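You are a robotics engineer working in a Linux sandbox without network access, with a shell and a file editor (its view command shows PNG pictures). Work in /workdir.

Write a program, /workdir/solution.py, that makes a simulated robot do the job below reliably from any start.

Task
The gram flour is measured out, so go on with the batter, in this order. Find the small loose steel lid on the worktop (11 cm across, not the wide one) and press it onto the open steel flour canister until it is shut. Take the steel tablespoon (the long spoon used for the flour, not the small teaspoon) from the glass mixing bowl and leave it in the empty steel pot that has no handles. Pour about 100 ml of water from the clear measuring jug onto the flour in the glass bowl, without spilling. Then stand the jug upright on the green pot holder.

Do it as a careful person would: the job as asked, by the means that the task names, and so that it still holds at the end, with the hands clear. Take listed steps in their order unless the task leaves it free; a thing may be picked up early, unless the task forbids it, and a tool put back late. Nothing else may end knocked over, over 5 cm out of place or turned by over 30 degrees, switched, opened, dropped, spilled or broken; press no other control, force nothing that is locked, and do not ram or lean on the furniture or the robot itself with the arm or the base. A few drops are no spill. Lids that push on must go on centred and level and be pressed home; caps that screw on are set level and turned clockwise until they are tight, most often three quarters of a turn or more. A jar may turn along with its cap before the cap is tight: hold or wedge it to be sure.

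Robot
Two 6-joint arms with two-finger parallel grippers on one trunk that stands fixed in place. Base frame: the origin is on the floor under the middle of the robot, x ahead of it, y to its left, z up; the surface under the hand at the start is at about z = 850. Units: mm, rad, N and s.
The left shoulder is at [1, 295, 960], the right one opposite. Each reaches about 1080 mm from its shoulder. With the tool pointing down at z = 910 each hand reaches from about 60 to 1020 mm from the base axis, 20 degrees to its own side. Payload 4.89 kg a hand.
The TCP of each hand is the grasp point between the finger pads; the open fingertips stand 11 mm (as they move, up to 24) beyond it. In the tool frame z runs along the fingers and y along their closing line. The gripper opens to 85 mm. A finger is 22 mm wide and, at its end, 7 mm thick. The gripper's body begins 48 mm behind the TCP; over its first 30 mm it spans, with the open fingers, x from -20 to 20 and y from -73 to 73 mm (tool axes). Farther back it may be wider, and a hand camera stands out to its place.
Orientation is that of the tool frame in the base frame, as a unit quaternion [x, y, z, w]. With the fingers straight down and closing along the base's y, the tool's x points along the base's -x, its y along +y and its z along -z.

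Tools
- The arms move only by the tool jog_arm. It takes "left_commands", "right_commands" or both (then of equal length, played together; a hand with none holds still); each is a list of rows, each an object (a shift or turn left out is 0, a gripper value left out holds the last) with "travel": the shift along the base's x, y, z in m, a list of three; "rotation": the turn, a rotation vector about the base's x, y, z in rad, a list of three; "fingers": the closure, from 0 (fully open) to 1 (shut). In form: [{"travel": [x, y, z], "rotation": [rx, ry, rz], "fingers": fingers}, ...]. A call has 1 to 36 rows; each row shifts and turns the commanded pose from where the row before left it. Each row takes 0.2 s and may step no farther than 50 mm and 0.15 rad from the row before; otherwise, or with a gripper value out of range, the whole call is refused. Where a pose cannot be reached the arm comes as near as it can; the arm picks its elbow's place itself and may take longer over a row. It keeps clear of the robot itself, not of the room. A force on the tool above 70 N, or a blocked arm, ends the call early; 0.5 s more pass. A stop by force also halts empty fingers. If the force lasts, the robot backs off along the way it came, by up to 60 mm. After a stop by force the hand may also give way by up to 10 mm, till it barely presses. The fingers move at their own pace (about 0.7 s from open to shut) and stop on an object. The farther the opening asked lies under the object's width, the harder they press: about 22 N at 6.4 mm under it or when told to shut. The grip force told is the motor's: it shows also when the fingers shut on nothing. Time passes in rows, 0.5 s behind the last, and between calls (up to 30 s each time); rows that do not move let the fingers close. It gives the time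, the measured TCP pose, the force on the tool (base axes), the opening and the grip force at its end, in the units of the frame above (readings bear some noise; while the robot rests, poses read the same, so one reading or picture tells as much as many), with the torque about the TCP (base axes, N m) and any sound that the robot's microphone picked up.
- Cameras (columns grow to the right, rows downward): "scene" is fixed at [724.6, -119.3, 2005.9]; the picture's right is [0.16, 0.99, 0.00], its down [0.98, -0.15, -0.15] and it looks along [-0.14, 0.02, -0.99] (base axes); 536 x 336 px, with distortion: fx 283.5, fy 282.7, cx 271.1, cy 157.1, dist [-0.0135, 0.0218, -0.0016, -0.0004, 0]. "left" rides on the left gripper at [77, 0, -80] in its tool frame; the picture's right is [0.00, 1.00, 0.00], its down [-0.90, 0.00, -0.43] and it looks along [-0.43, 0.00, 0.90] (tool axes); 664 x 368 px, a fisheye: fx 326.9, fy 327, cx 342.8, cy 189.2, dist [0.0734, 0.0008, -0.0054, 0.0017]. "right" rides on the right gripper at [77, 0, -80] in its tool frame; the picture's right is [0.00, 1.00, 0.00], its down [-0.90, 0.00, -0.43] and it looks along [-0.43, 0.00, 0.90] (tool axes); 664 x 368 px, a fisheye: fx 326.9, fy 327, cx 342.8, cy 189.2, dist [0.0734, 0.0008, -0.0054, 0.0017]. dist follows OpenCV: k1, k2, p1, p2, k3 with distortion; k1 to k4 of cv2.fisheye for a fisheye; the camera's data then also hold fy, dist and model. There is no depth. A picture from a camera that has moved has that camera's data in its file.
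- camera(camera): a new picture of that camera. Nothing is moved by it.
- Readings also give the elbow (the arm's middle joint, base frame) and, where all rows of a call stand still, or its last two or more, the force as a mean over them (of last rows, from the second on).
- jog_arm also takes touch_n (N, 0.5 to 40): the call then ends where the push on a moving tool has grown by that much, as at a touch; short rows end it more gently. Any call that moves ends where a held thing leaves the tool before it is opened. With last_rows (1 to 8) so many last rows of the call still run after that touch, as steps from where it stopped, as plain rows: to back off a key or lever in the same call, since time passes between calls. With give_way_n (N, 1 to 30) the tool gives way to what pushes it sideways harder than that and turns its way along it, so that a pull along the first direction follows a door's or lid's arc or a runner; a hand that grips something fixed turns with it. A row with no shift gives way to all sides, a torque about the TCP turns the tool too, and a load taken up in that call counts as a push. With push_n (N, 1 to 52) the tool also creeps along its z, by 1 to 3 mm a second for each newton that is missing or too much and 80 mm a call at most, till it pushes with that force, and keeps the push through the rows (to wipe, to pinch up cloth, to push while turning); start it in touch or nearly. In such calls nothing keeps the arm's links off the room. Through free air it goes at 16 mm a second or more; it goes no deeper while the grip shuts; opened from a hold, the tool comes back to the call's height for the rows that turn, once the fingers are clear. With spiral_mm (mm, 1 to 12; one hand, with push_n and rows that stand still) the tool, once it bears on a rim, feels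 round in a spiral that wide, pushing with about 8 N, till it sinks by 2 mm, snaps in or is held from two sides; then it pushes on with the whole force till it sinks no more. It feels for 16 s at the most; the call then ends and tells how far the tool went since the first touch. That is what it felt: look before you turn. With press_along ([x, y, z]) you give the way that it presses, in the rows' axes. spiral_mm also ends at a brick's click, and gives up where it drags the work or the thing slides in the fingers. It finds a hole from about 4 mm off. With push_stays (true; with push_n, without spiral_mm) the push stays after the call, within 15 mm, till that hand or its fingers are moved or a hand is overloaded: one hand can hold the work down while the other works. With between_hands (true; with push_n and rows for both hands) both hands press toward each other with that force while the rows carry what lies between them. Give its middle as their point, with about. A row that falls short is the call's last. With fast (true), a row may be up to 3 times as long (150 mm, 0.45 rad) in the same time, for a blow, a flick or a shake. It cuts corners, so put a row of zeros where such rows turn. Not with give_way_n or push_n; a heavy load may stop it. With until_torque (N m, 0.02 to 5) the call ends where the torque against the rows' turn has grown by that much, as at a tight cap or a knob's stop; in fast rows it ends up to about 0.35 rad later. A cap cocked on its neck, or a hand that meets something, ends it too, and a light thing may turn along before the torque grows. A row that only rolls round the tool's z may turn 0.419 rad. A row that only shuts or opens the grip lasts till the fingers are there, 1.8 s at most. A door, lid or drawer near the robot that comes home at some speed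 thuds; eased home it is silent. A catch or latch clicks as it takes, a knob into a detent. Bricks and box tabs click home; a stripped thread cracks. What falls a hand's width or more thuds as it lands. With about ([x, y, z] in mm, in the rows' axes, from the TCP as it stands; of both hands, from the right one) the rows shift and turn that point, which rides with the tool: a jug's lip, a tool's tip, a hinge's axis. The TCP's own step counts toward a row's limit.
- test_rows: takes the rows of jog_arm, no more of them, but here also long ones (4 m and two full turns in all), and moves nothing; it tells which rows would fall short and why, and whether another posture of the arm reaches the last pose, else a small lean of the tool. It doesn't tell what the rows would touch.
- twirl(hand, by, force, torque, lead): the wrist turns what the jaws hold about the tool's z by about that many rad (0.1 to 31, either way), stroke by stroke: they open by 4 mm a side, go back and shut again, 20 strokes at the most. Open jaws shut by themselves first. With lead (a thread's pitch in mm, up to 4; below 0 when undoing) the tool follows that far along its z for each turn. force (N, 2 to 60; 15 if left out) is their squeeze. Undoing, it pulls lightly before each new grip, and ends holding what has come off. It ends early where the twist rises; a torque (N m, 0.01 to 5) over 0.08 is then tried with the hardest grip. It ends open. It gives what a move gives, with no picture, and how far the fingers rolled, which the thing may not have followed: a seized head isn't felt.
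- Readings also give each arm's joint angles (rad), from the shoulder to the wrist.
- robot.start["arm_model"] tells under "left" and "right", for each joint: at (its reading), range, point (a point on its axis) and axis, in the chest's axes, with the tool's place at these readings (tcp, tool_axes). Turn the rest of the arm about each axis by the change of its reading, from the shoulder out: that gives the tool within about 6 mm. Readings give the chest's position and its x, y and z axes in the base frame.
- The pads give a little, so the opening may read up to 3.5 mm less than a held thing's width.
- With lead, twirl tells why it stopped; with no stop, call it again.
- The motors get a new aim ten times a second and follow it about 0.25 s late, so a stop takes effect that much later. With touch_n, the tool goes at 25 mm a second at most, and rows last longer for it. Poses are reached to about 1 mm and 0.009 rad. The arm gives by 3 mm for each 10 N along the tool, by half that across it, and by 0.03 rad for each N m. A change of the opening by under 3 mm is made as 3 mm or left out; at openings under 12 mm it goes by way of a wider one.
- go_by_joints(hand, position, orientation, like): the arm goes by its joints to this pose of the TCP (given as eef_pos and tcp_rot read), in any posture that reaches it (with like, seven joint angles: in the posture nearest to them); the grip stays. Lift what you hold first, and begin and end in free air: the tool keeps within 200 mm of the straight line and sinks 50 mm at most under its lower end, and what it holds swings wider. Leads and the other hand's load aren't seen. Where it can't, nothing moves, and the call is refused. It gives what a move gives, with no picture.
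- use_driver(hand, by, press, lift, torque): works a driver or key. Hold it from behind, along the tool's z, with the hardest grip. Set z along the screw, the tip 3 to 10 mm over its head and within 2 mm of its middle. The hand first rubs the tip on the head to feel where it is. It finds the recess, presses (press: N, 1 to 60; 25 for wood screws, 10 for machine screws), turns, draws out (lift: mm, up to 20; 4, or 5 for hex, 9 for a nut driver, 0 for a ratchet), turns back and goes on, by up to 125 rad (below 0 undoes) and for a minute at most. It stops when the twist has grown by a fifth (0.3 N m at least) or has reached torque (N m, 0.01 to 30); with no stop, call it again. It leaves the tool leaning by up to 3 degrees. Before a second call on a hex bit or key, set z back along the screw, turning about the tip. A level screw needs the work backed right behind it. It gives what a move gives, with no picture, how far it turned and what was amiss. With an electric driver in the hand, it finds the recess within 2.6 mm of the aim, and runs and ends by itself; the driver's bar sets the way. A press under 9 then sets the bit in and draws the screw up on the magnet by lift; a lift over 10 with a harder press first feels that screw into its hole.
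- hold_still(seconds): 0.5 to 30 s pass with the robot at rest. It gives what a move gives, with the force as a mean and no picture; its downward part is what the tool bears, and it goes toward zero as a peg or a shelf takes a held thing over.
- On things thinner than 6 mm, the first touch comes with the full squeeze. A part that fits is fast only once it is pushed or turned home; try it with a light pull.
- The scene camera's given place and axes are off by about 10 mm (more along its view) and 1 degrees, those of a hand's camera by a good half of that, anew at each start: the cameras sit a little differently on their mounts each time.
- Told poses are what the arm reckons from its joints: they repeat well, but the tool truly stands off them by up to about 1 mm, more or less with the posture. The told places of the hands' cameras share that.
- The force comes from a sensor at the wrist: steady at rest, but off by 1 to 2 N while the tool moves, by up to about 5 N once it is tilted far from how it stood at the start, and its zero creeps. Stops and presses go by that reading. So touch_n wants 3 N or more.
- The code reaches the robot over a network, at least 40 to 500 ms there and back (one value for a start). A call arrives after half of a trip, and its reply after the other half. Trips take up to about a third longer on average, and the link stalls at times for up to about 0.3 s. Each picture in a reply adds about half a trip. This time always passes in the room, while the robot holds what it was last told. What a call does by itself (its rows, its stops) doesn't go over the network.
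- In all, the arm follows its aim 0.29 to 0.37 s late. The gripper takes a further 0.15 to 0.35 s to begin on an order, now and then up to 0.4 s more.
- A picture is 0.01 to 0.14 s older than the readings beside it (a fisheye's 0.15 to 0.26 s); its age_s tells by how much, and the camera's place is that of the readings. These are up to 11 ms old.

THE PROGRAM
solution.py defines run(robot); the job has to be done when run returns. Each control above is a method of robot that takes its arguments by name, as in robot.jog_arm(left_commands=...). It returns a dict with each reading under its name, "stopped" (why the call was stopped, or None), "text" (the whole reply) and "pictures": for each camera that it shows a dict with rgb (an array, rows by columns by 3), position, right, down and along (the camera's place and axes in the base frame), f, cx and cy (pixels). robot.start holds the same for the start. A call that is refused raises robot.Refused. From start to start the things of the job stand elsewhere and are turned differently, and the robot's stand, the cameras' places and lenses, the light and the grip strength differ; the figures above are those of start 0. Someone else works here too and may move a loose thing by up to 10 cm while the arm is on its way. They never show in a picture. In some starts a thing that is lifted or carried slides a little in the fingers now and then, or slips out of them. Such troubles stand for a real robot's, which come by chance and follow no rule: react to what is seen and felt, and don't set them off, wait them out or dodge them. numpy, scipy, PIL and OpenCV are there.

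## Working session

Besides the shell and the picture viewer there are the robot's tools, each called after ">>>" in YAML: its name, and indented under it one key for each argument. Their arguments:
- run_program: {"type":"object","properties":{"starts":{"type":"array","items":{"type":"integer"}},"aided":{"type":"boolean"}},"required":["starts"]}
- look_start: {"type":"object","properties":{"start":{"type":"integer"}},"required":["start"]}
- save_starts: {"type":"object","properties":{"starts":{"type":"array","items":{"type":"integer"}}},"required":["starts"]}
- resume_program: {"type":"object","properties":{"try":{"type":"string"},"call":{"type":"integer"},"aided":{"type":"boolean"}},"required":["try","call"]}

Start 0 reads:
time_s: 0.0
left_eef_pos: [366.6, 127.4, 1262.2]
left_tcp_rot: [0.0, 1.0, 0.0, 0.0]
left_force: [0.0, 0.0, 0.0]
left_wrist_torque: [0.0, 0.0, 0.0]
left_gripper_width: 85.2
left_grip_force: 0.0
left_joint angles: [0.44, -0.164, 0.0, 1.41, 1.246, 1.571, 0.44]
left_elbow: [-6.0, 442.9, 1379.0]
right_eef_pos: [575.2, -350.5, 1161.4]
right_tcp_rot: [0.0, 1.0, 0.0, 0.001]
right_force: [0.0, 0.0, 0.0]
right_wrist_torque: [0.0, 0.0, 0.0]
right_gripper_width: 85.2
right_grip_force: 0.0
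right_joint angles: [-0.127, 0.024, 0.0, 1.499, 1.525, 1.571, -0.126]
right_elbow: [71.3, -414.1, 1385.1]
chest position: [0.1, 0.1, 959.9]
chest axes: [[1.0, 0.0, 0.0], [0.0, 1.0, 0.0], [0.0, 0.0, 1.0]]
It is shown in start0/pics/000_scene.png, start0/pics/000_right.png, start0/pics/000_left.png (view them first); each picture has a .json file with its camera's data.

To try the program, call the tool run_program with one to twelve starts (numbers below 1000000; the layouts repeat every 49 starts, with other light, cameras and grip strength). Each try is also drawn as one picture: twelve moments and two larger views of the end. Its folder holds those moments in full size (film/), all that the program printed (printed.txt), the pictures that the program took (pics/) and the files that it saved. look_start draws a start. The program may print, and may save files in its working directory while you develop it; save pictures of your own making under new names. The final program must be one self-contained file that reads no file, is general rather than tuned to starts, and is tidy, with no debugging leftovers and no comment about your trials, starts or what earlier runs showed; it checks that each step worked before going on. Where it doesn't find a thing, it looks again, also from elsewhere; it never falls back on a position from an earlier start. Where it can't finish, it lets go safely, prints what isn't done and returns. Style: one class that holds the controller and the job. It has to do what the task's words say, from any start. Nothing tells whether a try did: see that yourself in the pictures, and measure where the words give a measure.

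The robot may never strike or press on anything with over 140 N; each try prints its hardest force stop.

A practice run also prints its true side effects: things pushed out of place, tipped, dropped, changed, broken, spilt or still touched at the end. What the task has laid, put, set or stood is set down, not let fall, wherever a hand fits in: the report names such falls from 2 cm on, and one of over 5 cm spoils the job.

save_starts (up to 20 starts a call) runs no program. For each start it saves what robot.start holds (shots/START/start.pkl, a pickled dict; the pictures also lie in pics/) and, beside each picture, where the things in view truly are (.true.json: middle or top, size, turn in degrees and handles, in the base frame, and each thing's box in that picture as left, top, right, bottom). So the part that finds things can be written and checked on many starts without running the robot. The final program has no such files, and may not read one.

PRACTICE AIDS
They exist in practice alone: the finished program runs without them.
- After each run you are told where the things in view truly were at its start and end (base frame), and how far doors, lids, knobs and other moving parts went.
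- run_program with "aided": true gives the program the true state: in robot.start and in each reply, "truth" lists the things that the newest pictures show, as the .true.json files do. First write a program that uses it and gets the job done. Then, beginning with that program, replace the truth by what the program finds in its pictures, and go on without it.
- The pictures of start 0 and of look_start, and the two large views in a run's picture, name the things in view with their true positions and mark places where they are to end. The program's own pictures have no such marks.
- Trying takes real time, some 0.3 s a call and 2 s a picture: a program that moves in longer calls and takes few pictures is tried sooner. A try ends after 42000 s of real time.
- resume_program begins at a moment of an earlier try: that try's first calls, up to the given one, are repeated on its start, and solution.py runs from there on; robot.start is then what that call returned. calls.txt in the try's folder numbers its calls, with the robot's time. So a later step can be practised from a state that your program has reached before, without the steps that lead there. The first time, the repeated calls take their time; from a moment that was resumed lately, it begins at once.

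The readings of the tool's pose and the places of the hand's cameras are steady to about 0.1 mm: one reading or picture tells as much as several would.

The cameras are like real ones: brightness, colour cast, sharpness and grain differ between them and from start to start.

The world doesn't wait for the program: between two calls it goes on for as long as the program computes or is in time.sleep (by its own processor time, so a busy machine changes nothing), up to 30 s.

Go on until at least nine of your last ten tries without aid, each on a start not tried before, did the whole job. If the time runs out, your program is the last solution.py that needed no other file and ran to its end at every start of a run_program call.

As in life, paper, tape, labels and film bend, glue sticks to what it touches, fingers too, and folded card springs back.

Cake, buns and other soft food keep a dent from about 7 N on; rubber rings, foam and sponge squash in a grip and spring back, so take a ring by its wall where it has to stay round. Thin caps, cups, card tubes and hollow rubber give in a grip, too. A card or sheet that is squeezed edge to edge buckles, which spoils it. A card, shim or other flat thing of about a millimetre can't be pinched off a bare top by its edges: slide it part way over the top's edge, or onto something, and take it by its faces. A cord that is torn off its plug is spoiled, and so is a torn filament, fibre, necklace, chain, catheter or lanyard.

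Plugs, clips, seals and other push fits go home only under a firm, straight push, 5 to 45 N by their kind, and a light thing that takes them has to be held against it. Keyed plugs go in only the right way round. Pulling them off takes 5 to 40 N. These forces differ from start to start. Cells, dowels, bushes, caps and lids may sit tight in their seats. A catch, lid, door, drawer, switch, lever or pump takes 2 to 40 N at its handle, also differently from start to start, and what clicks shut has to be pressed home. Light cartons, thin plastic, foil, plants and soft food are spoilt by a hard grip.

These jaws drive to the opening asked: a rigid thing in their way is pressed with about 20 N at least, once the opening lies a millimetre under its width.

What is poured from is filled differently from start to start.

```bash
cd /workdir; ls -laR . | head -50; cat start0/pics/*.json; nproc; free -g; python3 -c "import cv2, scipy, numpy; print(cv2.__version__, scipy.__version__, numpy.__version__)"; pip list 2>/dev/null
```

```text
.:
total 16
drwxr-xr-x  4 agent agent 4096 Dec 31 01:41 .
drwxr-xr-x 22 root  root  4096 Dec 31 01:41 ..
drwxr-xr-x  2 agent agent 4096 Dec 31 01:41 pics
drwxr-xr-x  3 agent agent 4096 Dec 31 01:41 start0

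./pics:
total 8
drwxr-xr-x 2 agent agent 4096 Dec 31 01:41 .
drwxr-xr-x 4 agent agent 4096 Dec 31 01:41 ..

./start0:
total 12
drwxr-xr-x 3 agent agent 4096 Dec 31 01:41 .
drwxr-xr-x 4 agent agent 4096 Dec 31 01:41 ..
drwxr-xr-x 2 agent agent 4096 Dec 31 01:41 pics

./start0/pics:
total 996
drwxr-xr-x 2 agent agent   4096 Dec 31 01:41 .
drwxr-xr-x 3 agent agent   4096 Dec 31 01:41 ..
-rw-r--r-- 1 agent agent    267 Jan  1  1970 000_left.json
-rw-r--r-- 1 agent agent 355517 Jan  1  1970 000_left.png
-rw-r--r-- 1 agent agent    269 Jan  1  1970 000_right.json
-rw-r--r-- 1 agent agent 330182 Jan  1  1970 000_right.png
-rw-r--r-- 1 agent agent    276 Jan  1  1970 000_scene.json
-rw-r--r-- 1 agent agent 309032 Jan  1  1970 000_scene.png
{"position": [289.3, 128.8, 1342.3], "right": [-0.0011, 1.0, 0.0013], "down": [0.903, 0.0005, 0.4297], "along": [0.4297, 0.0016, -0.903], "f": 326.9, "cx": 342.8, "cy": 189.2, "fy": 327.0, "dist": [0.0734, 0.0008, -0.0054, 0.0017], "model": "fisheye", "age_s": 0.227}{"position": [498.9, -349.9, 1241.7], "right": [-0.0003, 1.0, 0.0018], "down": [0.9023, -0.0005, 0.431], "along": [0.431, 0.0017, -0.9023], "f": 326.9, "cx": 342.8, "cy": 189.2, "fy": 327.0, "dist": [0.0734, 0.0008, -0.0054, 0.0017], "model": "fisheye", "age_s": 0.228}{"position": [724.6, -119.3, 2005.9], "right": [0.1559, 0.9878, 0.0], "down": [0.9773, -0.1542, -0.1453], "along": [-0.1436, 0.0227, -0.9894], "f": 283.5, "cx": 271.1, "cy": 157.1, "fy": 282.7, "dist": [-0.0135, 0.0218, -0.0016, -0.0004, 0], "model": "radial", "age_s": 0.037}2
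               total        used        free      shared  buff/cache   available
Mem:               3           0           3           0           0           3
Swap:              0           0           0
4.12.0 1.16.1 2.3.5
```

View /workdir/start0/pics/000_scene.png

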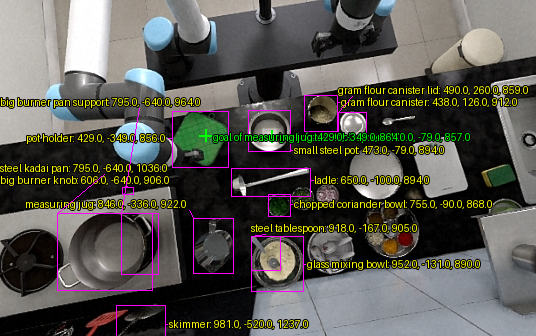

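View /workdir/start0/pics/000_right.png

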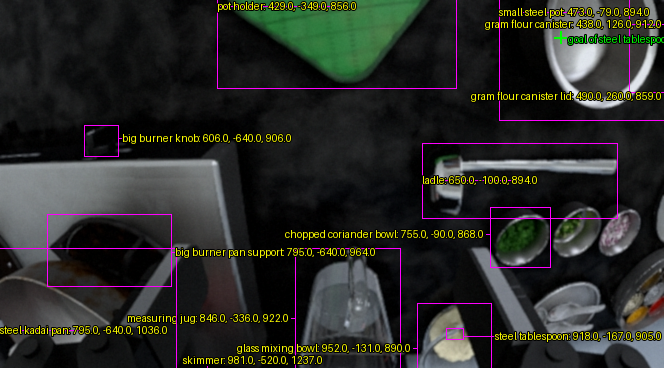

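View /workdir/start0/pics/000_left.png

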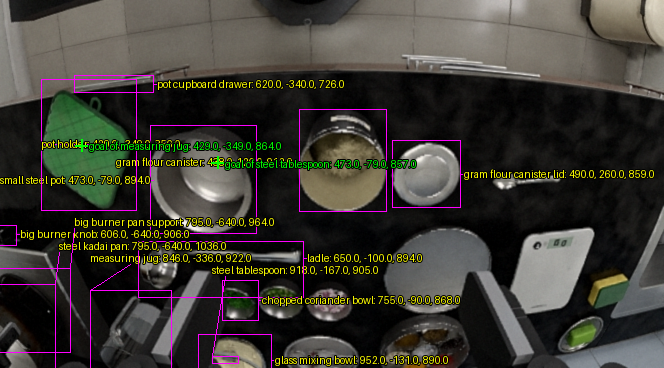

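>>> save_starts:
  starts: [0,1,2,3,4,5,6,7,8,9,10,11,12,13,14,15,16,17,18,19]

```text
shots/0: start.pkl, pics/000_scene.true.json, pics/000_right.true.json, pics/000_left.true.json
shots/1: start.pkl, pics/000_scene.true.json, pics/000_right.true.json, pics/000_left.true.json
shots/2: start.pkl, pics/000_scene.true.json, pics/000_right.true.json, pics/000_left.true.json
shots/3: start.pkl, pics/000_scene.true.json, pics/000_right.true.json, pics/000_left.true.json
shots/4: start.pkl, pics/000_scene.true.json, pics/000_right.true.json, pics/000_left.true.json
shots/5: start.pkl, pics/000_scene.true.json, pics/000_right.true.json, pics/000_left.true.json
shots/6: start.pkl, pics/000_scene.true.json, pics/000_right.true.json, pics/000_left.true.json
shots/7: start.pkl, pics/000_scene.true.json, pics/000_right.true.json, pics/000_left.true.json
shots/8: start.pkl, pics/000_scene.true.json, pics/000_right.true.json, pics/000_left.true.json
shots/9: start.pkl, pics/000_scene.true.json, pics/000_right.true.json, pics/000_left.true.json
shots/10: start.pkl, pics/000_scene.true.json, pics/000_right.true.json, pics/000_left.true.json
shots/11: start.pkl, pics/000_scene.true.json, pics/000_right.true.json, pics/000_left.true.json
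shots/12: start.pkl, pics/000_scene.true.json, pics/000_right.true.json, pics/000_left.true.json
shots/13: start.pkl, pics/000_scene.true.json, pics/000_right.true.json, pics/000_left.true.json
shots/14: start.pkl, pics/000_scene.true.json, pics/000_right.true.json, pics/000_left.true.json
shots/15: start.pkl, pics/000_scene.true.json, pics/000_right.true.json, pics/000_left.true.json
shots/16: start.pkl, pics/000_scene.true.json, pics/000_right.true.json, pics/000_left.true.json
shots/17: start.pkl, pics/000_scene.true.json, pics/000_right.true.json, pics/000_left.true.json
shots/18: start.pkl, pics/000_scene.true.json, pics/000_right.true.json, pics/000_left.true.json
shots/19: start.pkl, pics/000_scene.true.json, pics/000_right.true.json, pics/000_left.true.json
```

>>> save_starts:
  starts: [20,21,22,23,24,25,26,27,28,29,30,31,32,33,34,35,36,37,38,39]

```text
shots/20: start.pkl, pics/000_scene.true.json, pics/000_right.true.json, pics/000_left.true.json
shots/21: start.pkl, pics/000_scene.true.json, pics/000_right.true.json, pics/000_left.true.json
shots/22: start.pkl, pics/000_scene.true.json, pics/000_right.true.json, pics/000_left.true.json
shots/23: start.pkl, pics/000_scene.true.json, pics/000_right.true.json, pics/000_left.true.json
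shots/24: start.pkl, pics/000_scene.true.json, pics/000_right.true.json, pics/000_left.true.json
shots/25: start.pkl, pics/000_scene.true.json, pics/000_right.true.json, pics/000_left.true.json
shots/26: start.pkl, pics/000_scene.true.json, pics/000_right.true.json, pics/000_left.true.json
shots/27: start.pkl, pics/000_scene.true.json, pics/000_right.true.json, pics/000_left.true.json
shots/28: start.pkl, pics/000_scene.true.json, pics/000_right.true.json, pics/000_left.true.json
shots/29: start.pkl, pics/000_scene.true.json, pics/000_right.true.json, pics/000_left.true.json
shots/30: start.pkl, pics/000_scene.true.json, pics/000_right.true.json, pics/000_left.true.json
shots/31: start.pkl, pics/000_scene.true.json, pics/000_right.true.json, pics/000_left.true.json
shots/32: start.pkl, pics/000_scene.true.json, pics/000_right.true.json, pics/000_left.true.json
shots/33: start.pkl, pics/000_scene.true.json, pics/000_right.true.json, pics/000_left.true.json
shots/34: start.pkl, pics/000_scene.true.json, pics/000_right.true.json, pics/000_left.true.json
shots/35: start.pkl, pics/000_scene.true.json, pics/000_right.true.json, pics/000_left.true.json
shots/36: start.pkl, pics/000_scene.true.json, pics/000_right.true.json, pics/000_left.true.json
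shots/37: start.pkl, pics/000_scene.true.json, pics/000_right.true.json, pics/000_left.true.json
shots/38: start.pkl, pics/000_scene.true.json, pics/000_right.true.json, pics/000_left.true.json
shots/39: start.pkl, pics/000_scene.true.json, pics/000_right.true.json, pics/000_left.true.json
```

```bash
cd /workdir; ls shots/0 shots/0/pics; cat shots/0/pics/000_scene.true.json; echo; python3 -c "
import pickle
d=pickle.load(open('shots/0/start.pkl','rb'))
for k,v in d.items():
    if k=='pictures':
        for c,p in v.items():
            print(c,{a:(b if a!='rgb' else b.shape) for a,b in p.items()})
    else: print(k,repr(v))
"
```

```text
shots/0:
pics
start.pkl

shots/0/pics:
000_left.json
000_left.png
000_left.true.json
000_right.json
000_right.png
000_right.true.json
000_scene.json
000_scene.png
000_scene.true.json
{"time_s": 0.0, "things": [{"name": "gram flour canister", "centre": [438.0, 126.0, 912.0], "size": [104.0, 104.0, 125.0], "yaw": -104.0, "tilt": 0, "foot_top_z": [850.0, 975.0], "box": [304, 95, 337, 131]}, {"name": "steel tablespoon", "centre": [918.0, -167.0, 905.0], "size": [190.0, 46.0, 57.0], "yaw": -152.0, "tilt": 20, "foot_top_z": [845.0, 965.0], "box": [251, 236, 280, 270]}, {"name": "small steel pot", "centre": [473.0, -79.0, 894.0], "size": [158.0, 158.0, 88.0], "yaw": 4.0, "tilt": 0, "foot_top_z": [850.0, 938.0], "box": [248, 110, 290, 151]}, {"name": "measuring jug", "centre": [846.0, -336.0, 922.0], "size": [173.0, 120.0, 145.0], "yaw": 173.0, "tilt": 0, "foot_top_z": [850.0, 995.0], "handles": [[767.0, -326.0, 930.0]], "box": [193, 218, 233, 273]}, {"name": "glass mixing bowl", "centre": [952.0, -131.0, 890.0], "size": [184.0, 184.0, 81.0], "yaw": -90.0, "tilt": 0, "foot_top_z": [850.0, 931.0], "box": [251, 236, 303, 291]}, {"name": "pot holder",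 "centre": [429.0, -349.0, 856.0], "size": [182.0, 201.0, 12.0], "yaw": 54.0, "tilt": 0, "foot_top_z": [850.0, 862.0], "box": [172, 111, 228, 167]}, {"name": "ladle", "centre": [650.0, -100.0, 894.0], "size": [309.0, 82.0, 87.0], "yaw": -86.0, "tilt": 0, "foot_top_z": [850.0, 937.0], "handles": [[647.0, -44.0, 867.0]], "box": [231, 168, 310, 196]}, {"name": "big burner knob", "centre": [606.0, -640.0, 906.0], "handles": [[598.0, -640.0, 906.0]], "moves": "turns", "axis": [-1.0, 0.0, 0.0], "pivot": [618.0, -640.0, 906.0], "now": 0.0, "shut_open": [0.0, 170.0], "box": [122, 187, 133, 194]}, {"name": "steel kadai pan", "centre": [795.0, -640.0, 1036.0], "size": [310.0, 228.0, 101.0], "yaw": -65.0, "tilt": 0, "foot_top_z": [986.0, 1087.0], "handles": [[732.0, -506.0, 1080.0], [858.0, -774.0, 1080.0]], "box": [57, 213, 152, 290]}, {"name": "big burner pan support", "centre": [795.0, -640.0, 964.0], "size": [216.0, 216.0, 44.0], "yaw": -90.0, "tilt": 0, "foot_top_z": [942.0, 986.0], "box": [121, 213, 158, 274]}, {"name": "chopped coriander bowl", "centre": [755.0, -90.0, 868.0], "size": [84.0, 84.0, 37.0], "yaw": -90.0, "tilt": 0, "foot_top_z": [850.0, 887.0], "box": [268, 194, 290, 216]}, {"name": "pot cupboard drawer", "centre": [620.0, -340.0, 726.0], "handles": [[331.0, -340.0, 747.0]], "moves": "slides", "axis": [-1.0, 0.0, 0.0], "now": 0.0, "shut_open": [0.0, 575.0]}, {"name": "gram flour canister lid", "centre": [490.0, 260.0, 859.0], "size": [112.0, 112.0, 18.0], "yaw": -90.0, "tilt": 0, "foot_top_z": [850.0, 868.0], "box": [338, 112, 366, 139]}, {"name": "skimmer", "centre": [981.0, -520.0, 1237.0], "size": [344.0, 105.0, 19.0], "yaw": -175.0, "tilt": 91, "foot_top_z": [1065.0, 1410.0], "handles": [[983.0, -520.0, 1351.0]], "box": [116, 305, 165, 338]}]}
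stopped None
text 'time_s: 0.0\nleft_eef_pos: [366.6, 127.4, 1262.2]\nleft_tcp_rot: [0.0, 1.0, 0.0, 0.0]\nleft_force: [0.0, 0.0, 0.0]\nleft_wrist_torque: [0.0, 0.0, 0.0]\nleft_gripper_width: 85.2\nleft_grip_force: 0.0\nleft_joint angles: [0.44, -0.164, 0.0, 1.41, 1.246, 1.571, 0.44]\nleft_elbow: [-6.0, 442.9, 1379.0]\nright_eef_pos: [575.2, -350.5, 1161.4]\nright_tcp_rot: [0.0, 1.0, 0.0, 0.001]\nright_force: [0.0, 0.0, 0.0]\nright_wrist_torque: [0.0, 0.0, 0.0]\nright_gripper_width: 85.2\nright_grip_force: 0.0\nright_joint angles: [-0.127, 0.024, 0.0, 1.499, 1.525, 1.571, -0.126]\nright_elbow: [71.3, -414.1, 1385.1]\nchest position: [0.1, 0.1, 959.9]\nchest axes: [[1.0, 0.0, 0.0], [0.0, 1.0, 0.0], [0.0, 0.0, 1.0]]'
time_s 0.0
left_eef_pos [366.6, 127.4, 1262.2]
left_tcp_rot [0.0, 1.0, 0.0, 0.0]
left_force [0.0, 0.0, 0.0]
left_wrist_torque [0.0, 0.0, 0.0]
left_gripper_width 85.2
left_grip_force 0.0
left_joint angles [0.44, -0.164, 0.0, 1.41, 1.246, 1.571, 0.44]
left_elbow [-6.0, 442.9, 1379.0]
right_eef_pos [575.2, -350.5, 1161.4]
right_tcp_rot [0.0, 1.0, 0.0, 0.001]
right_force [0.0, 0.0, 0.0]
right_wrist_torque [0.0, 0.0, 0.0]
right_gripper_width 85.2
right_grip_force 0.0
right_joint angles [-0.127, 0.024, 0.0, 1.499, 1.525, 1.571, -0.126]
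right_elbow [71.3, -414.1, 1385.1]
chest position [0.1, 0.1, 959.9]
chest axes [[1.0, 0.0, 0.0], [0.0, 1.0, 0.0], [0.0, 0.0, 1.0]]
scene {'position': array([ 724.6, -119.3, 2005.9]), 'right': array([0.1559, 0.9878, 0.    ]), 'down': array([ 0.9773, -0.1542, -0.1453]), 'along': array([-0.1436,  0.0227, -0.9894]), 'f': 283.5, 'cx': 271.1, 'cy': 157.1, 'fy': 282.7, 'dist': array([-0.0135,  0.0218, -0.0016, -0.0004,  0.    ]), 'model': 'radial', 'age_s': 0.037, 'rgb': (336, 536, 3)}
right {'position': array([ 498.9, -349.9, 1241.7]), 'right': array([-3.0e-04,  1.0e+00,  1.8e-03]), 'down': array([ 9.023e-01, -5.000e-04,  4.310e-01]), 'along': array([ 0.431 ,  0.0017, -0.9023]), 'f': 326.9, 'cx': 342.8, 'cy': 189.2, 'fy': 327.0, 'dist': array([ 0.0734,  0.0008, -0.0054,  0.0017]), 'model': 'fisheye', 'age_s': 0.228, 'rgb': (368, 664, 3)}
left {'position': array([ 289.3,  128.8, 1342.3]), 'right': array([-0.0011,  1.    ,  0.0013]), 'down': array([9.030e-01, 5.000e-04, 4.297e-01]), 'along': array([ 0.4297,  0.0016, -0.903 ]), 'f': 326.9, 'cx': 342.8, 'cy': 189.2, 'fy': 327.0, 'dist': array([ 0.0734,  0.0008, -0.0054,  0.0017]), 'model': 'fisheye', 'age_s': 0.227, 'rgb': (368, 664, 3)}
arm_model {'left': {'at': [0.44035, -0.16424, 0.0, 1.41075, 1.24651, 1.57062, 0.4407], 'range': [[-2.96706, 2.96706], [-1.65806, 1.95477], [0.0, 0.0], [0.03491, 2.86234], [-1.15192, 4.76475], [-2.96706, 2.96706], [-3.05433, 3.05433]], 'point': [[60.0, 420.0, 0.0], [1.2, 295.2, 0.0], [1.2, 295.2, 0.0], [-5.8, 443.3, 419.3], [330.3, 284.9, 544.2], [276.2, 170.0, 544.2], [366.6, 127.4, 444.1]], 'axis': [[0.0, 0.0, -1.0], [0.4262, 0.9046, 0.0], [0.0, 0.0, 0.0], [0.4262, 0.9046, 0.0], [-0.4262, -0.9046, 0.0], [0.9046, -0.4262, -0.0002], [0.0002, 0.0, 1.0]], 'slides': [False, False, False, False, False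, False, False], 'tcp': [366.6, 127.4, 302.1], 'tool_axes': [[-1.0, -0.0003, 0.0002], [-0.0003, 1.0, 0.0], [-0.0002, 0.0, -1.0]]}, 'right': {'at': [-0.12654, 0.02461, 0.0, 1.49889, 1.52472, 1.5701, -0.12619], 'range': [[-2.96706, 2.96706], [-1.65806, 1.95477], [0.0, 0.0], [0.03491, 2.86234], [-1.15192, 4.76475], [-2.96706, 2.96706], [-3.05433, 3.05433]], 'point': [[60.0, -420.0, 0.0], [77.4, -283.1, 0.0], [77.4, -283.1, 0.0], [71.3, -414.4, 424.9], [459.7, -463.8, 443.4], [475.7, -337.8, 443.4], [575.1, -350.4, 343.5]], 'axis': [[0.0, 0.0, 1.0], [0.1263, 0.992, 0.0], [0.0, 0.0, 0.0], [0.1263, 0.992, 0.0], [-0.1263, -0.992, 0.0], [-0.992, 0.1263, -0.0012], [0.0013, 0.0005, -1.0]], 'slides': [False, False, False, False, False, False, False], 'tcp': [575.3, -350.4, 201.5], 'tool_axes': [[-1.0, 0.0005, -0.0013], [0.0005, 1.0, 0.0005], [0.0013, 0.0005, -1.0]]}}
```

>>> save_starts:
  starts: [40,41,42,43,44,45,46,47,48,49,50,51]

```text
shots/40: start.pkl, pics/000_scene.true.json, pics/000_right.true.json, pics/000_left.true.json
shots/41: start.pkl, pics/000_scene.true.json, pics/000_right.true.json, pics/000_left.true.json
shots/42: start.pkl, pics/000_scene.true.json, pics/000_right.true.json, pics/000_left.true.json
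shots/43: start.pkl, pics/000_scene.true.json, pics/000_right.true.json, pics/000_left.true.json
shots/44: start.pkl, pics/000_scene.true.json, pics/000_right.true.json, pics/000_left.true.json
shots/45: start.pkl, pics/000_scene.true.json, pics/000_right.true.json, pics/000_left.true.json
shots/46: start.pkl, pics/000_scene.true.json, pics/000_right.true.json, pics/000_left.true.json
shots/47: start.pkl, pics/000_scene.true.json, pics/000_right.true.json, pics/000_left.true.json
shots/48: start.pkl, pics/000_scene.true.json, pics/000_right.true.json, pics/000_left.true.json
shots/49: start.pkl, pics/000_scene.true.json, pics/000_right.true.json, pics/000_left.true.json
shots/50: start.pkl, pics/000_scene.true.json, pics/000_right.true.json, pics/000_left.true.json
shots/51: start.pkl, pics/000_scene.true.json, pics/000_right.true.json, pics/000_left.true.json
```

```bash
cd /workdir; mkdir -p dev viz; cat > dev/tab.py <<'E'
import json,glob,pickle,numpy as np
names=['gram flour canister','gram flour canister lid','steel tablespoon','small steel pot','measuring jug','glass mixing bowl','pot holder']
for s in range(40):
    T={}
    for c in ['scene','left','right']:
        for t in json.load(open(f'shots/{s}/pics/000_{c}.true.json'))['things']: T[t['name']]=t
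    d=pickle.load(open(f'shots/{s}/start.pkl','rb'))
    print(s,'L',d['left_eef_pos'],'R',d['right_eef_pos'],'chest',d['chest position'],d['chest axes'][0],'cam',d['pictures']['scene']['position'],d['pictures']['scene']['rgb'].shape,d['pictures']['left']['rgb'].shape)
    for n in names:
        t=T.get(n)
        if t: print('    ',n,t['centre'],t['size'],t['yaw'],t['tilt'],t['foot_top_z'],t.get('handles',''))
        else: print('    ',n,'MISSING')
E
python3 dev/tab.py | head -150
```

```text
0 L [366.6, 127.4, 1262.2] R [575.2, -350.5, 1161.4] chest [0.1, 0.1, 959.9] [1.0, 0.0, 0.0] cam [ 724.6 -119.3 2005.9] (336, 536, 3) (368, 664, 3)
     gram flour canister [438.0, 126.0, 912.0] [104.0, 104.0, 125.0] -104.0 0 [850.0, 975.0] 
     gram flour canister lid [490.0, 260.0, 859.0] [112.0, 112.0, 18.0] -90.0 0 [850.0, 868.0] 
     steel tablespoon [918.0, -167.0, 905.0] [190.0, 46.0, 57.0] -152.0 20 [845.0, 965.0] 
     small steel pot [473.0, -79.0, 894.0] [158.0, 158.0, 88.0] 4.0 0 [850.0, 938.0] 
     measuring jug [846.0, -336.0, 922.0] [173.0, 120.0, 145.0] 173.0 0 [850.0, 995.0] [[767.0, -326.0, 930.0]]
     glass mixing bowl [952.0, -131.0, 890.0] [184.0, 184.0, 81.0] -90.0 0 [850.0, 931.0] 
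     pot holder [429.0, -349.0, 856.0] [182.0, 201.0, 12.0] 54.0 0 [850.0, 862.0] 
1 L [558.6, 235.9, 1182.5] R [429.9, -199.7, 1260.3] chest [-0.1, -0.0, 959.8] [1.0, -0.0002, 0.0] cam [ 901.8   66.8 1961.6] (336, 536, 3) (368, 664, 3)
     gram flour canister [397.0, 199.0, 912.0] [104.0, 104.0, 125.0] -19.0 0 [850.0, 975.0] 
     gram flour canister lid [490.0, 360.0, 859.0] [112.0, 112.0, 18.0] -90.0 0 [850.0, 868.0] 
     steel tablespoon [918.0, -67.0, 905.0] [190.0, 46.0, 57.0] -152.0 20 [845.0, 965.0] 
     small steel pot [424.0, 7.0, 894.0] [158.0, 158.0, 88.0] 45.0 0 [850.0, 938.0] 
     measuring jug [845.0, -246.0, 922.0] [173.0, 120.0, 145.0] 24.0 0 [850.0, 995.0] [[918.0, -213.0, 930.0]]
     glass mixing bowl [952.0, -31.0, 890.0] [184.0, 184.0, 81.0] -90.0 0 [850.0, 931.0] 
     pot holder [425.0, -315.0, 856.0] [182.0, 201.0, 12.0] 169.0 0 [850.0, 862.0] 
2 L [383.2, 60.0, 1203.1] R [496.7, -259.0, 1219.9] chest [0.2, -0.1, 959.9] [1.0, -0.0002, 0.0] cam [ 656.8  160.  1914.2] (336, 536, 3) (368, 664, 3)
     gram flour canister [502.0, 66.0, 912.0] [104.0, 104.0, 125.0] -92.0 0 [850.0, 975.0] 
     gram flour canister lid [490.0, 260.0, 859.0] [112.0, 112.0, 18.0] -90.0 0 [850.0, 868.0] 
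     steel tablespoon [918.0, -167.0, 905.0] [190.0, 46.0, 57.0] -152.0 20 [845.0, 965.0] 
     small steel pot [442.0, -174.0, 894.0] [158.0, 158.0, 88.0] 176.0 0 [850.0, 938.0] 
     measuring jug [765.0, -315.0, 922.0] [173.0, 120.0, 145.0] -125.0 0 [850.0, 995.0] [[719.0, -381.0, 930.0]]
     glass mixing bowl [952.0, -131.0, 890.0] [184.0, 184.0, 81.0] -90.0 0 [850.0, 931.0] 
     pot holder [464.0, -391.0, 856.0] [182.0, 201.0, 12.0] -81.0 0 [850.0, 862.0] 
3 L [507.8, 237.6, 1209.6] R [503.7, -246.1, 1224.2] chest [-0.1, -0.0, 960.1] [1.0, -0.0002, 0.0] cam [ 768.8 -273.6 1981.2] (336, 536, 3) (368, 664, 3)
     gram flour canister [419.0, 155.0, 912.0] [104.0, 104.0, 125.0] 129.0 0 [850.0, 975.0] 
     gram flour canister lid [490.0, 310.0, 859.0] [112.0, 112.0, 18.0] -90.0 0 [850.0, 868.0] 
     steel tablespoon [918.0, -117.0, 905.0] [190.0, 46.0, 57.0] -152.0 20 [845.0, 965.0] 
     small steel pot [441.0, -63.0, 894.0] [158.0, 158.0, 88.0] -150.0 0 [850.0, 938.0] 
     measuring jug [860.0, -293.0, 922.0] [173.0, 120.0, 145.0] 84.0 0 [850.0, 995.0] [[869.0, -213.0, 930.0]]
     glass mixing bowl [952.0, -81.0, 890.0] [184.0, 184.0, 81.0] -90.0 0 [850.0, 931.0] 
     pot holder [429.0, -364.0, 856.0] [182.0, 201.0, 12.0] 48.0 0 [850.0, 862.0] 
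4 L [537.0, 158.2, 1178.9] R [518.5, -212.7, 1179.6] chest [-0.1, 0.1, 959.8] [1.0, -0.0002, 0.0] cam [ 779.4  -12.8 1988.4] (336, 536, 3) (368, 664, 3)
     gram flour canister [398.0, 152.0, 912.0] [104.0, 104.0, 125.0] -25.0 0 [850.0, 975.0] 
     gram flour canister lid [490.0, 310.0, 859.0] [112.0, 112.0, 18.0] -90.0 0 [850.0, 868.0] 
     steel tablespoon [918.0, -117.0, 905.0] [190.0, 46.0, 57.0] -152.0 20 [845.0, 965.0] 
     small steel pot [401.0, -96.0, 894.0] [158.0, 158.0, 88.0] 10.0 0 [850.0, 938.0] 
     measuring jug [914.0, -294.0, 922.0] [173.0, 120.0, 145.0] 161.0 0 [850.0, 995.0] [[838.0, -268.0, 930.0]]
     glass mixing bowl [952.0, -81.0, 890.0] [184.0, 184.0, 81.0] -90.0 0 [850.0, 931.0] 
     pot holder [470.0, -343.0, 856.0] [182.0, 201.0, 12.0] 78.0 0 [850.0, 862.0] 
5 L [447.2, 157.5, 1200.9] R [489.8, -272.8, 1250.6] chest [0.1, -0.1, 959.9] [1.0, -0.0002, 0.0] cam [ 711.6  -76.1 1951.7] (336, 536, 3) (368, 664, 3)
     gram flour canister [480.0, 103.0, 912.0] [104.0, 104.0, 125.0] 162.0 0 [850.0, 975.0] 
     gram flour canister lid [490.0, 310.0, 859.0] [112.0, 112.0, 18.0] -90.0 0 [850.0, 868.0] 
     steel tablespoon [918.0, -117.0, 905.0] [190.0, 46.0, 57.0] -152.0 20 [845.0, 965.0] 
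     small steel pot [480.0, -60.0, 894.0] [158.0, 158.0, 88.0] -90.0 0 [850.0, 938.0] 
     measuring jug [765.0, -265.0, 922.0] [173.0, 120.0, 145.0] -125.0 0 [850.0, 995.0] [[719.0, -331.0, 930.0]]
     glass mixing bowl [952.0, -81.0, 890.0] [184.0, 184.0, 81.0] -90.0 0 [850.0, 931.0] 
     pot holder [470.0, -255.0, 856.0] [182.0, 201.0, 12.0] -84.0 0 [850.0, 862.0] 
6 L [445.5, 162.9, 1251.0] R [578.1, -317.5, 1177.7] chest [-0.1, -0.1, 960.1] [1.0, -0.0002, 0.0] cam [ 632.8 -116.6 1997.8] (336, 536, 3) (368, 664, 3)
     gram flour canister [422.0, 172.0, 912.0] [104.0, 104.0, 125.0] 6.0 0 [850.0, 975.0] 
     gram flour canister lid [440.0, 310.0, 859.0] [112.0, 112.0, 18.0] -90.0 0 [850.0, 868.0] 
     steel tablespoon [868.0, -117.0, 905.0] [190.0, 46.0, 57.0] -152.0 20 [845.0, 965.0] 
     small steel pot [420.0, -103.0, 894.0] [158.0, 158.0, 88.0] -176.0 0 [850.0, 938.0] 
     measuring jug [821.0, -301.0, 922.0] [173.0, 120.0, 145.0] -14.0 0 [850.0, 995.0] [[899.0, -321.0, 930.0]]
     glass mixing bowl [902.0, -81.0, 890.0] [184.0, 184.0, 81.0] -90.0 0 [850.0, 931.0] 
     pot holder [378.0, -385.0, 856.0] [182.0, 201.0, 12.0] 137.0 0 [850.0, 862.0] 
7 L [517.3, 215.8, 1198.4] R [503.4, -246.3, 1203.4] chest [0.2, -0.2, 960.0] [1.0, -0.0002, 0.0] cam [ 826.2   98.7 1917.2] (336, 536, 3) (368, 664, 3)
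     gram flour canister [501.0, 120.0, 912.0] [104.0, 104.0, 125.0] -179.0 0 [850.0, 975.0] 
     gram flour canister lid [490.0, 310.0, 859.0] [112.0, 112.0, 18.0] -90.0 0 [850.0, 868.0] 
     steel tablespoon [918.0, -117.0, 905.0] [190.0, 46.0, 57.0] -152.0 20 [845.0, 965.0] 
     small steel pot [439.0, -60.0, 894.0] [158.0, 158.0, 88.0] -21.0 0 [850.0, 938.0] 
     measuring jug [765.0, -265.0, 922.0] [173.0, 120.0, 145.0] -125.0 0 [850.0, 995.0] [[719.0, -331.0, 930.0]]
     glass mixing bowl [952.0, -81.0, 890.0] [184.0, 184.0, 81.0] -90.0 0 [850.0, 931.0] 
     pot holder [508.0, -346.0, 856.0] [182.0, 201.0, 12.0] -114.0 0 [850.0, 862.0] 
8 L [369.1, 120.3, 1262.7] R [436.3, -186.0, 1241.2] chest [0.1, 0.1, 960.0] [1.0, 0.0, 0.0] cam [ 745.7  215.6 1977.4] (336, 536, 3) (368, 664, 3)
     gram flour canister [464.0, 168.0, 912.0] [104.0, 104.0, 125.0] -19.0 0 [850.0, 975.0] 
     gram flour canister lid MISSING
     steel tablespoon [968.0, -117.0, 905.0] [190.0, 46.0, 57.0] -152.0 20 [845.0, 965.0] 
     small steel pot [459.0, -42.0, 894.0] [158.0, 158.0, 88.0] 113.0 0 [850.0, 938.0] 
     measuring jug [986.0, -306.0, 922.0] [173.0, 120.0, 145.0] -163.0 0 [850.0, 995.0] [[909.0, -330.0, 930.0]]
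     glass mixing bowl [1002.0, -81.0, 890.0] [184.0, 184.0, 81.0] -90.0 0 [850.0, 931.0] 
     pot holder [513.0, -364.0, 856.0] [182.0, 201.0, 12.0] -138.0 0 [850.0, 862.0] 
9 L [535.1, 168.1, 1173.8] R [526.6, -191.8, 1166.8] chest [0.0, 0.2, 960.0] [1.0, -0.0002, 0.0] cam [ 826.2 -278.6 1945.9] (336, 536, 3) (368, 664, 3)
     gram flour canister [543.0, 161.0, 912.0] [104.0, 104.0, 125.0] 148.0 0 [850.0, 975.0] 
     gram flour canister lid [540.0, 310.0, 859.0] [112.0, 112.0, 18.0] -90.0 0 [850.0, 868.0] 
     steel tablespoon [968.0, -117.0, 905.0] [190.0, 46.0, 57.0] -152.0 20 [845.0, 965.0] 
     small steel pot [498.0, -53.0, 894.0] [158.0, 158.0, 88.0] -37.0 0 [850.0, 938.0] 
     measuring jug [855.0, -286.0, 922.0] [173.0, 120.0, 145.0] 178.0 0 [850.0, 995.0] [[775.0, -283.0, 930.0]]
     glass mixing bowl [1002.0, -81.0, 890.0] [184.0, 184.0, 81.0] -90.0 0 [850.0, 931.0] 
     pot holder [505.0, -359.0, 856.0] [182.0, 201.0, 12.0] -177.0 0 [850.0, 862.0] 
10 L [434.7, 191.0, 1237.2] R [584.4, -319.0, 1171.7] chest [-0.1, 0.2, 959.9] [1.0, -0.0002, 0.0] cam [ 869.5   41.5 1924.3] (336, 536, 3) (368, 664, 3)
     gram flour canister [498.0, 166.0, 912.0] [104.0, 104.0, 125.0] -96.0 0 [850.0, 975.0] 
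     gram flour canister lid [490.0, 310.0, 859.0] [112.0, 112.0, 18.0] -90.0 0 [850.0, 868.0] 
     steel tablespoon [918.0, -117.0, 905.0] [190.0, 46.0, 57.0] -152.0 20 [845.0, 965.0] 
     small steel pot [493.0, -42.0, 894.0] [158.0, 158.0, 88.0] 5.0 0 [850.0, 938.0] 
     measuring jug [750.0, -306.0, 922.0] [173.0, 120.0, 145.0] 162.0 0 [850.0, 995.0] [[673.0, -281.0, 930.0]]
     glass mixing bowl [952.0, -81.0, 890.0] [184.0, 184.0, 81.0] -90.0 0 [850.0, 931.0] 
     pot holder [455.0, -289.0, 856.0] [182.0, 201.0, 12.0] 27.0 0 [850.0, 862.0] 
11 L [498.7, 256.0, 1197.2] R [533.4, -172.9, 1183.8] chest [0.1, -0.2, 960.0] [1.0, -0.0002, 0.0] cam [ 841.7 -266.5 1929.2] (336, 536, 3) (368, 664, 3)
     gram flour canister [447.0, 227.0, 912.0] [104.0, 104.0, 125.0] -88.0 0 [850.0, 975.0] 
     gram flour canister lid [490.0, 360.0, 859.0] [112.0, 112.0, 18.0] -90.0 0 [850.0, 868.0] 
     steel tablespoon [918.0, -67.0, 905.0] [190.0, 46.0, 57.0] -152.0 20 [845.0, 965.0] 
     small steel pot [462.0, 27.0, 894.0] [158.0, 158.0, 88.0] 17.0 0 [850.0, 938.0] 
     measuring jug [848.0, -247.0, 922.0] [173.0, 120.0, 145.0] -26.0 0 [850.0, 995.0] [[920.0, -282.0, 930.0]]
     glass mixing bowl [952.0, -31.0, 890.0] [184.0, 184.0, 81.0] -90.0 0 [850.0, 931.0] 
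     pot holder [431.0, -284.0, 856.0] [182.0, 201.0, 12.0] 119.0 0 [850.0, 862.0] 
12 L [432.6, 194.2, 1257.0] R [495.9, -260.0, 1164.4] chest [0.0, 0.0, 960.0] [1.0, 0.0, 0.0] cam [5.9540e+02 1.4000e+00 1.9932e+03] (336, 536, 3) (368, 664, 3)
     gram flour canister [340.0, 124.0, 912.0] [104.0, 104.0, 125.0] -35.0 0 [850.0, 975.0] 
     gram flour canister lid [440.0, 310.0, 859.0] [112.0, 112.0, 18.0] -90.0 0 [850.0, 868.0] 
     steel tablespoon [868.0, -117.0, 905.0] [190.0, 46.0, 57.0] -152.0 20 [845.0, 965.0] 
     small steel pot [430.0, -60.0, 894.0] [158.0, 158.0, 88.0] -90.0 0 [850.0, 938.0] 
     measuring jug [716.0, -306.0, 922.0] [173.0, 120.0, 145.0] -15.0 0 [850.0, 995.0] [[794.0, -326.0, 930.0]]
     glass mixing bowl [902.0, -81.0, 890.0] [184.0, 184.0, 81.0] -90.0 0 [850.0, 931.0] 
     pot holder [367.0, -268.0, 856.0] [182.0, 201.0, 12.0] -11.0 0 [850.0, 862.0] 
13 L [505.8, 241.5, 1216.3] R [409.6, -239.1, 1270.0] chest [-0.1, 0.1, 960.1] [1.0, -0.0002, 0.0] cam [ 747.5 -270.3 1943.2] (336, 536, 3) (368, 664, 3)
     gram flour canister [459.0, 168.0, 912.0] [104.0, 104.0, 125.0] 14.0 0 [850.0, 975.0] 
     gram flour canister lid [440.0, 310.0, 859.0] [112.0, 112.0, 18.0] -90.0 0 [850.0, 868.0] 
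     steel tablespoon [868.0, -117.0, 905.0] [190.0, 46.0, 57.0] -152.0 20 [845.0, 965.0] 
     small steel pot [366.0, -34.0, 894.0] [158.0, 158.0, 88.0] -114.0 0 [850.0, 938.0] 
     measuring jug [872.0, -268.0, 922.0] [173.0, 120.0, 145.0] -4.0 0 [850.0, 995.0] [[952.0, -274.0, 930.0]]
     glass mixing bowl [902.0, -81.0, 890.0] [184.0, 184.0, 81.0] -90.0 0 [850.0, 931.0] 
     pot holder [399.0, -308.0, 856.0] [182.0, 201.0, 12.0] 112.0 0 [850.0, 862.0] 
14 L [432.6, 194.1, 1248.8] R [487.6, -277.2, 1212.7] chest [0.0, -0.1, 960.1] [1.0, -0.0002, 0.0] cam [ 720.   -44.7 1990.1] (336, 536, 3) (368, 664, 3)
     gram flour canister [455.0, 128.0, 912.0] [104.0, 104.0, 125.0] -100.0 0 [850.0, 975.0] 
     gram flour canister lid [540.0, 310.0, 859.0] [112.0, 112.0, 18.0] -90.0 0 [850.0, 868.0] 
     steel tablespoon [968.0, -117.0, 905.0] [190.0, 46.0, 57.0] -152.0 20 [845.0, 965.0] 
     small steel pot [530.0, -60.0, 894.0] [158.0, 158.0, 88.0] -90.0 0 [850.0, 938.0] 
     measuring jug [815.0, -265.0, 922.0] [173.0, 120.0, 145.0] -125.0 0 [850.0, 995.0] [[769.0, -331.0, 930.0]]
     glass mixing bowl [1002.0, -81.0, 890.0] [184.0, 184.0, 81.0] -90.0 0 [850.0, 931.0] 
     pot holder [486.0, -289.0, 856.0] [182.0, 201.0, 12.0] 123.0 0 [850.0, 862.0] 
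15 L [430.5, 198.9, 1236.1] R [493.9, -264.9, 1181.4] chest [0.0, 0.1, 960.0] [1.0, -0.0002, 0.0] cam [ 687.2  275.7 1902. ] (336, 536, 3) (368, 664, 3)
     gram flour canister [545.0, 164.0, 912.0] [104.0, 104.0, 125.0] 97.0 0 [850.0, 975.0] 
     gram flour canister lid [540.0, 310.0, 859.0] [112.0, 112.0, 18.0] -90.0 0 [850.0, 868.0] 
     steel tablespoon [968.0, -117.0, 905.0] [190.0, 46.0, 57.0] -152.0 20 [845.0, 965.0] 
     small steel pot [525.0, -35.0, 894.0] [158.0, 158.0, 88.0] 100.0 0 [850.0, 938.0] 
     measuring jug [853.0, -292.0, 922.0] [173.0, 120.0, 145.0] 0.0 0 [850.0, 995.0] [[933.0, -293.0, 930.0]]
     glass mixing bowl [1002.0, -81.0, 890.0] [184.0, 184.0, 81.0] -90.0 0 [850.0, 931.0] 
     pot holder [520.0, -277.0, 856.0] [182.0, 201.0, 12.0] -9.0 0 [850.0, 862.0] 
16 L [506.9, 241.1, 1203.4] R [413.7, -231.3, 1255.0] chest [0.1, 0.1, 960.2] [1.0, -0.0002, 0.0] cam [ 748.1  113.1 1988.4] (336, 536, 3) (368, 664, 3)
     gram flour canister [447.0, 164.0, 912.0] [104.0, 104.0, 125.0] -122.0 0 [850.0, 975.0] 
     gram flour canister lid [540.0, 310.0, 859.0] [112.0, 112.0, 18.0] -90.0 0 [850.0, 868.0] 
     steel tablespoon [968.0, -117.0, 905.0] [190.0, 46.0, 57.0] -152.0 20 [845.0, 965.0] 
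     small steel pot [450.0, -87.0, 894.0] [158.0, 158.0, 88.0] -165.0 0 [850.0, 938.0] 
     measuring jug [815.0, -265.0, 922.0] [173.0, 120.0, 145.0] -125.0 0 [850.0, 995.0] [[769.0, -331.0, 930.0]]
     glass mixing bowl [1002.0, -81.0, 890.0] [184.0, 184.0, 81.0] -90.0 0 [850.0, 931.0] 
     pot holder [481.0, -292.0, 856.0] [182.0, 201.0, 12.0] -90.0 0 [850.0, 862.0] 
17 L [511.8, 229.1, 1167.3] R [436.6, -184.4, 1257.5] chest [-0.2, -0.0, 960.2] [1.0, -0.0002, 0.0] cam [ 833.2 -252.  1916.2] (336, 536, 3) (368, 664, 3)
     gram flour canister [442.0, 104.0, 912.0] [104.0, 104.0, 125.0] -158.0 0 [850.0, 975.0] 
     gram flour canister lid [440.0, 310.0, 859.0] [112.0, 112.0, 18.0] -90.0 0 [850.0, 868.0] 
     steel tablespoon [868.0, -117.0, 905.0] [190.0, 46.0, 57.0] -152.0 20 [845.0, 965.0] 
     small steel pot [386.0, -76.0, 894.0] [158.0, 158.0, 88.0] -7.0 0 [850.0, 938.0] 
     measuring jug [715.0, -265.0, 922.0] [173.0, 120.0, 145.0] -125.0 0 [850.0, 995.0] [[669.0, -331.0, 930.0]]
     glass mixing bowl [902.0, -81.0, 890.0] [184.0, 184.0, 81.0] -90.0 0 [850.0, 931.0] 
     pot holder [406.0, -317.0, 856.0] [182.0, 201.0, 12.0] 28.0 0 [850.0, 862.0] 
18 L [437.6, 182.2, 1238.6] R [528.0, -189.1, 1164.8] chest [0.0, -0.2, 960.0] [1.0, -0.0002, 0.0] cam [ 766.9 -135.3 1948.6] (336, 536, 3) (368, 664, 3)
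     gram flour canister [443.0, 166.0, 912.0] [104.0, 104.0, 125.0] 15.0 0 [850.0, 975.0] 
     gram flour canister lid [440.0, 360.0, 859.0] [112.0, 112.0, 18.0] -90.0 0 [850.0, 868.0] 
     steel tablespoon [868.0, -67.0, 905.0] [190.0, 46.0, 57.0] -152.0 20 [845.0, 965.0] 
     small steel pot [416.0, -35.0, 894.0] [158.0, 158.0, 88.0] 51.0 0 [850.0, 938.0] 
     measuring jug [715.0, -215.0, 922.0] [173.0, 120.0, 145.0] -125.0 0 [850.0, 995.0] [[669.0, -281.0, 930.0]]Traceback (most recent call last):
  File "/workdir/dev/tab.py", line 11, in <module>
    if t: print('    ',n,t['centre'],t['size'],t['yaw'],t['tilt'],t['foot_top_z'],t.get('handles',''))
          ~~~~~^^^^^^^^^^^^^^^^^^^^^^^^^^^^^^^^^^^^^^^^^^^^^^^^^^^^^^^^^^^^^^^^^^^^^^^^^^^^^^^^^^^^^^^
BrokenPipeError: [Errno 32] Broken pipe
```

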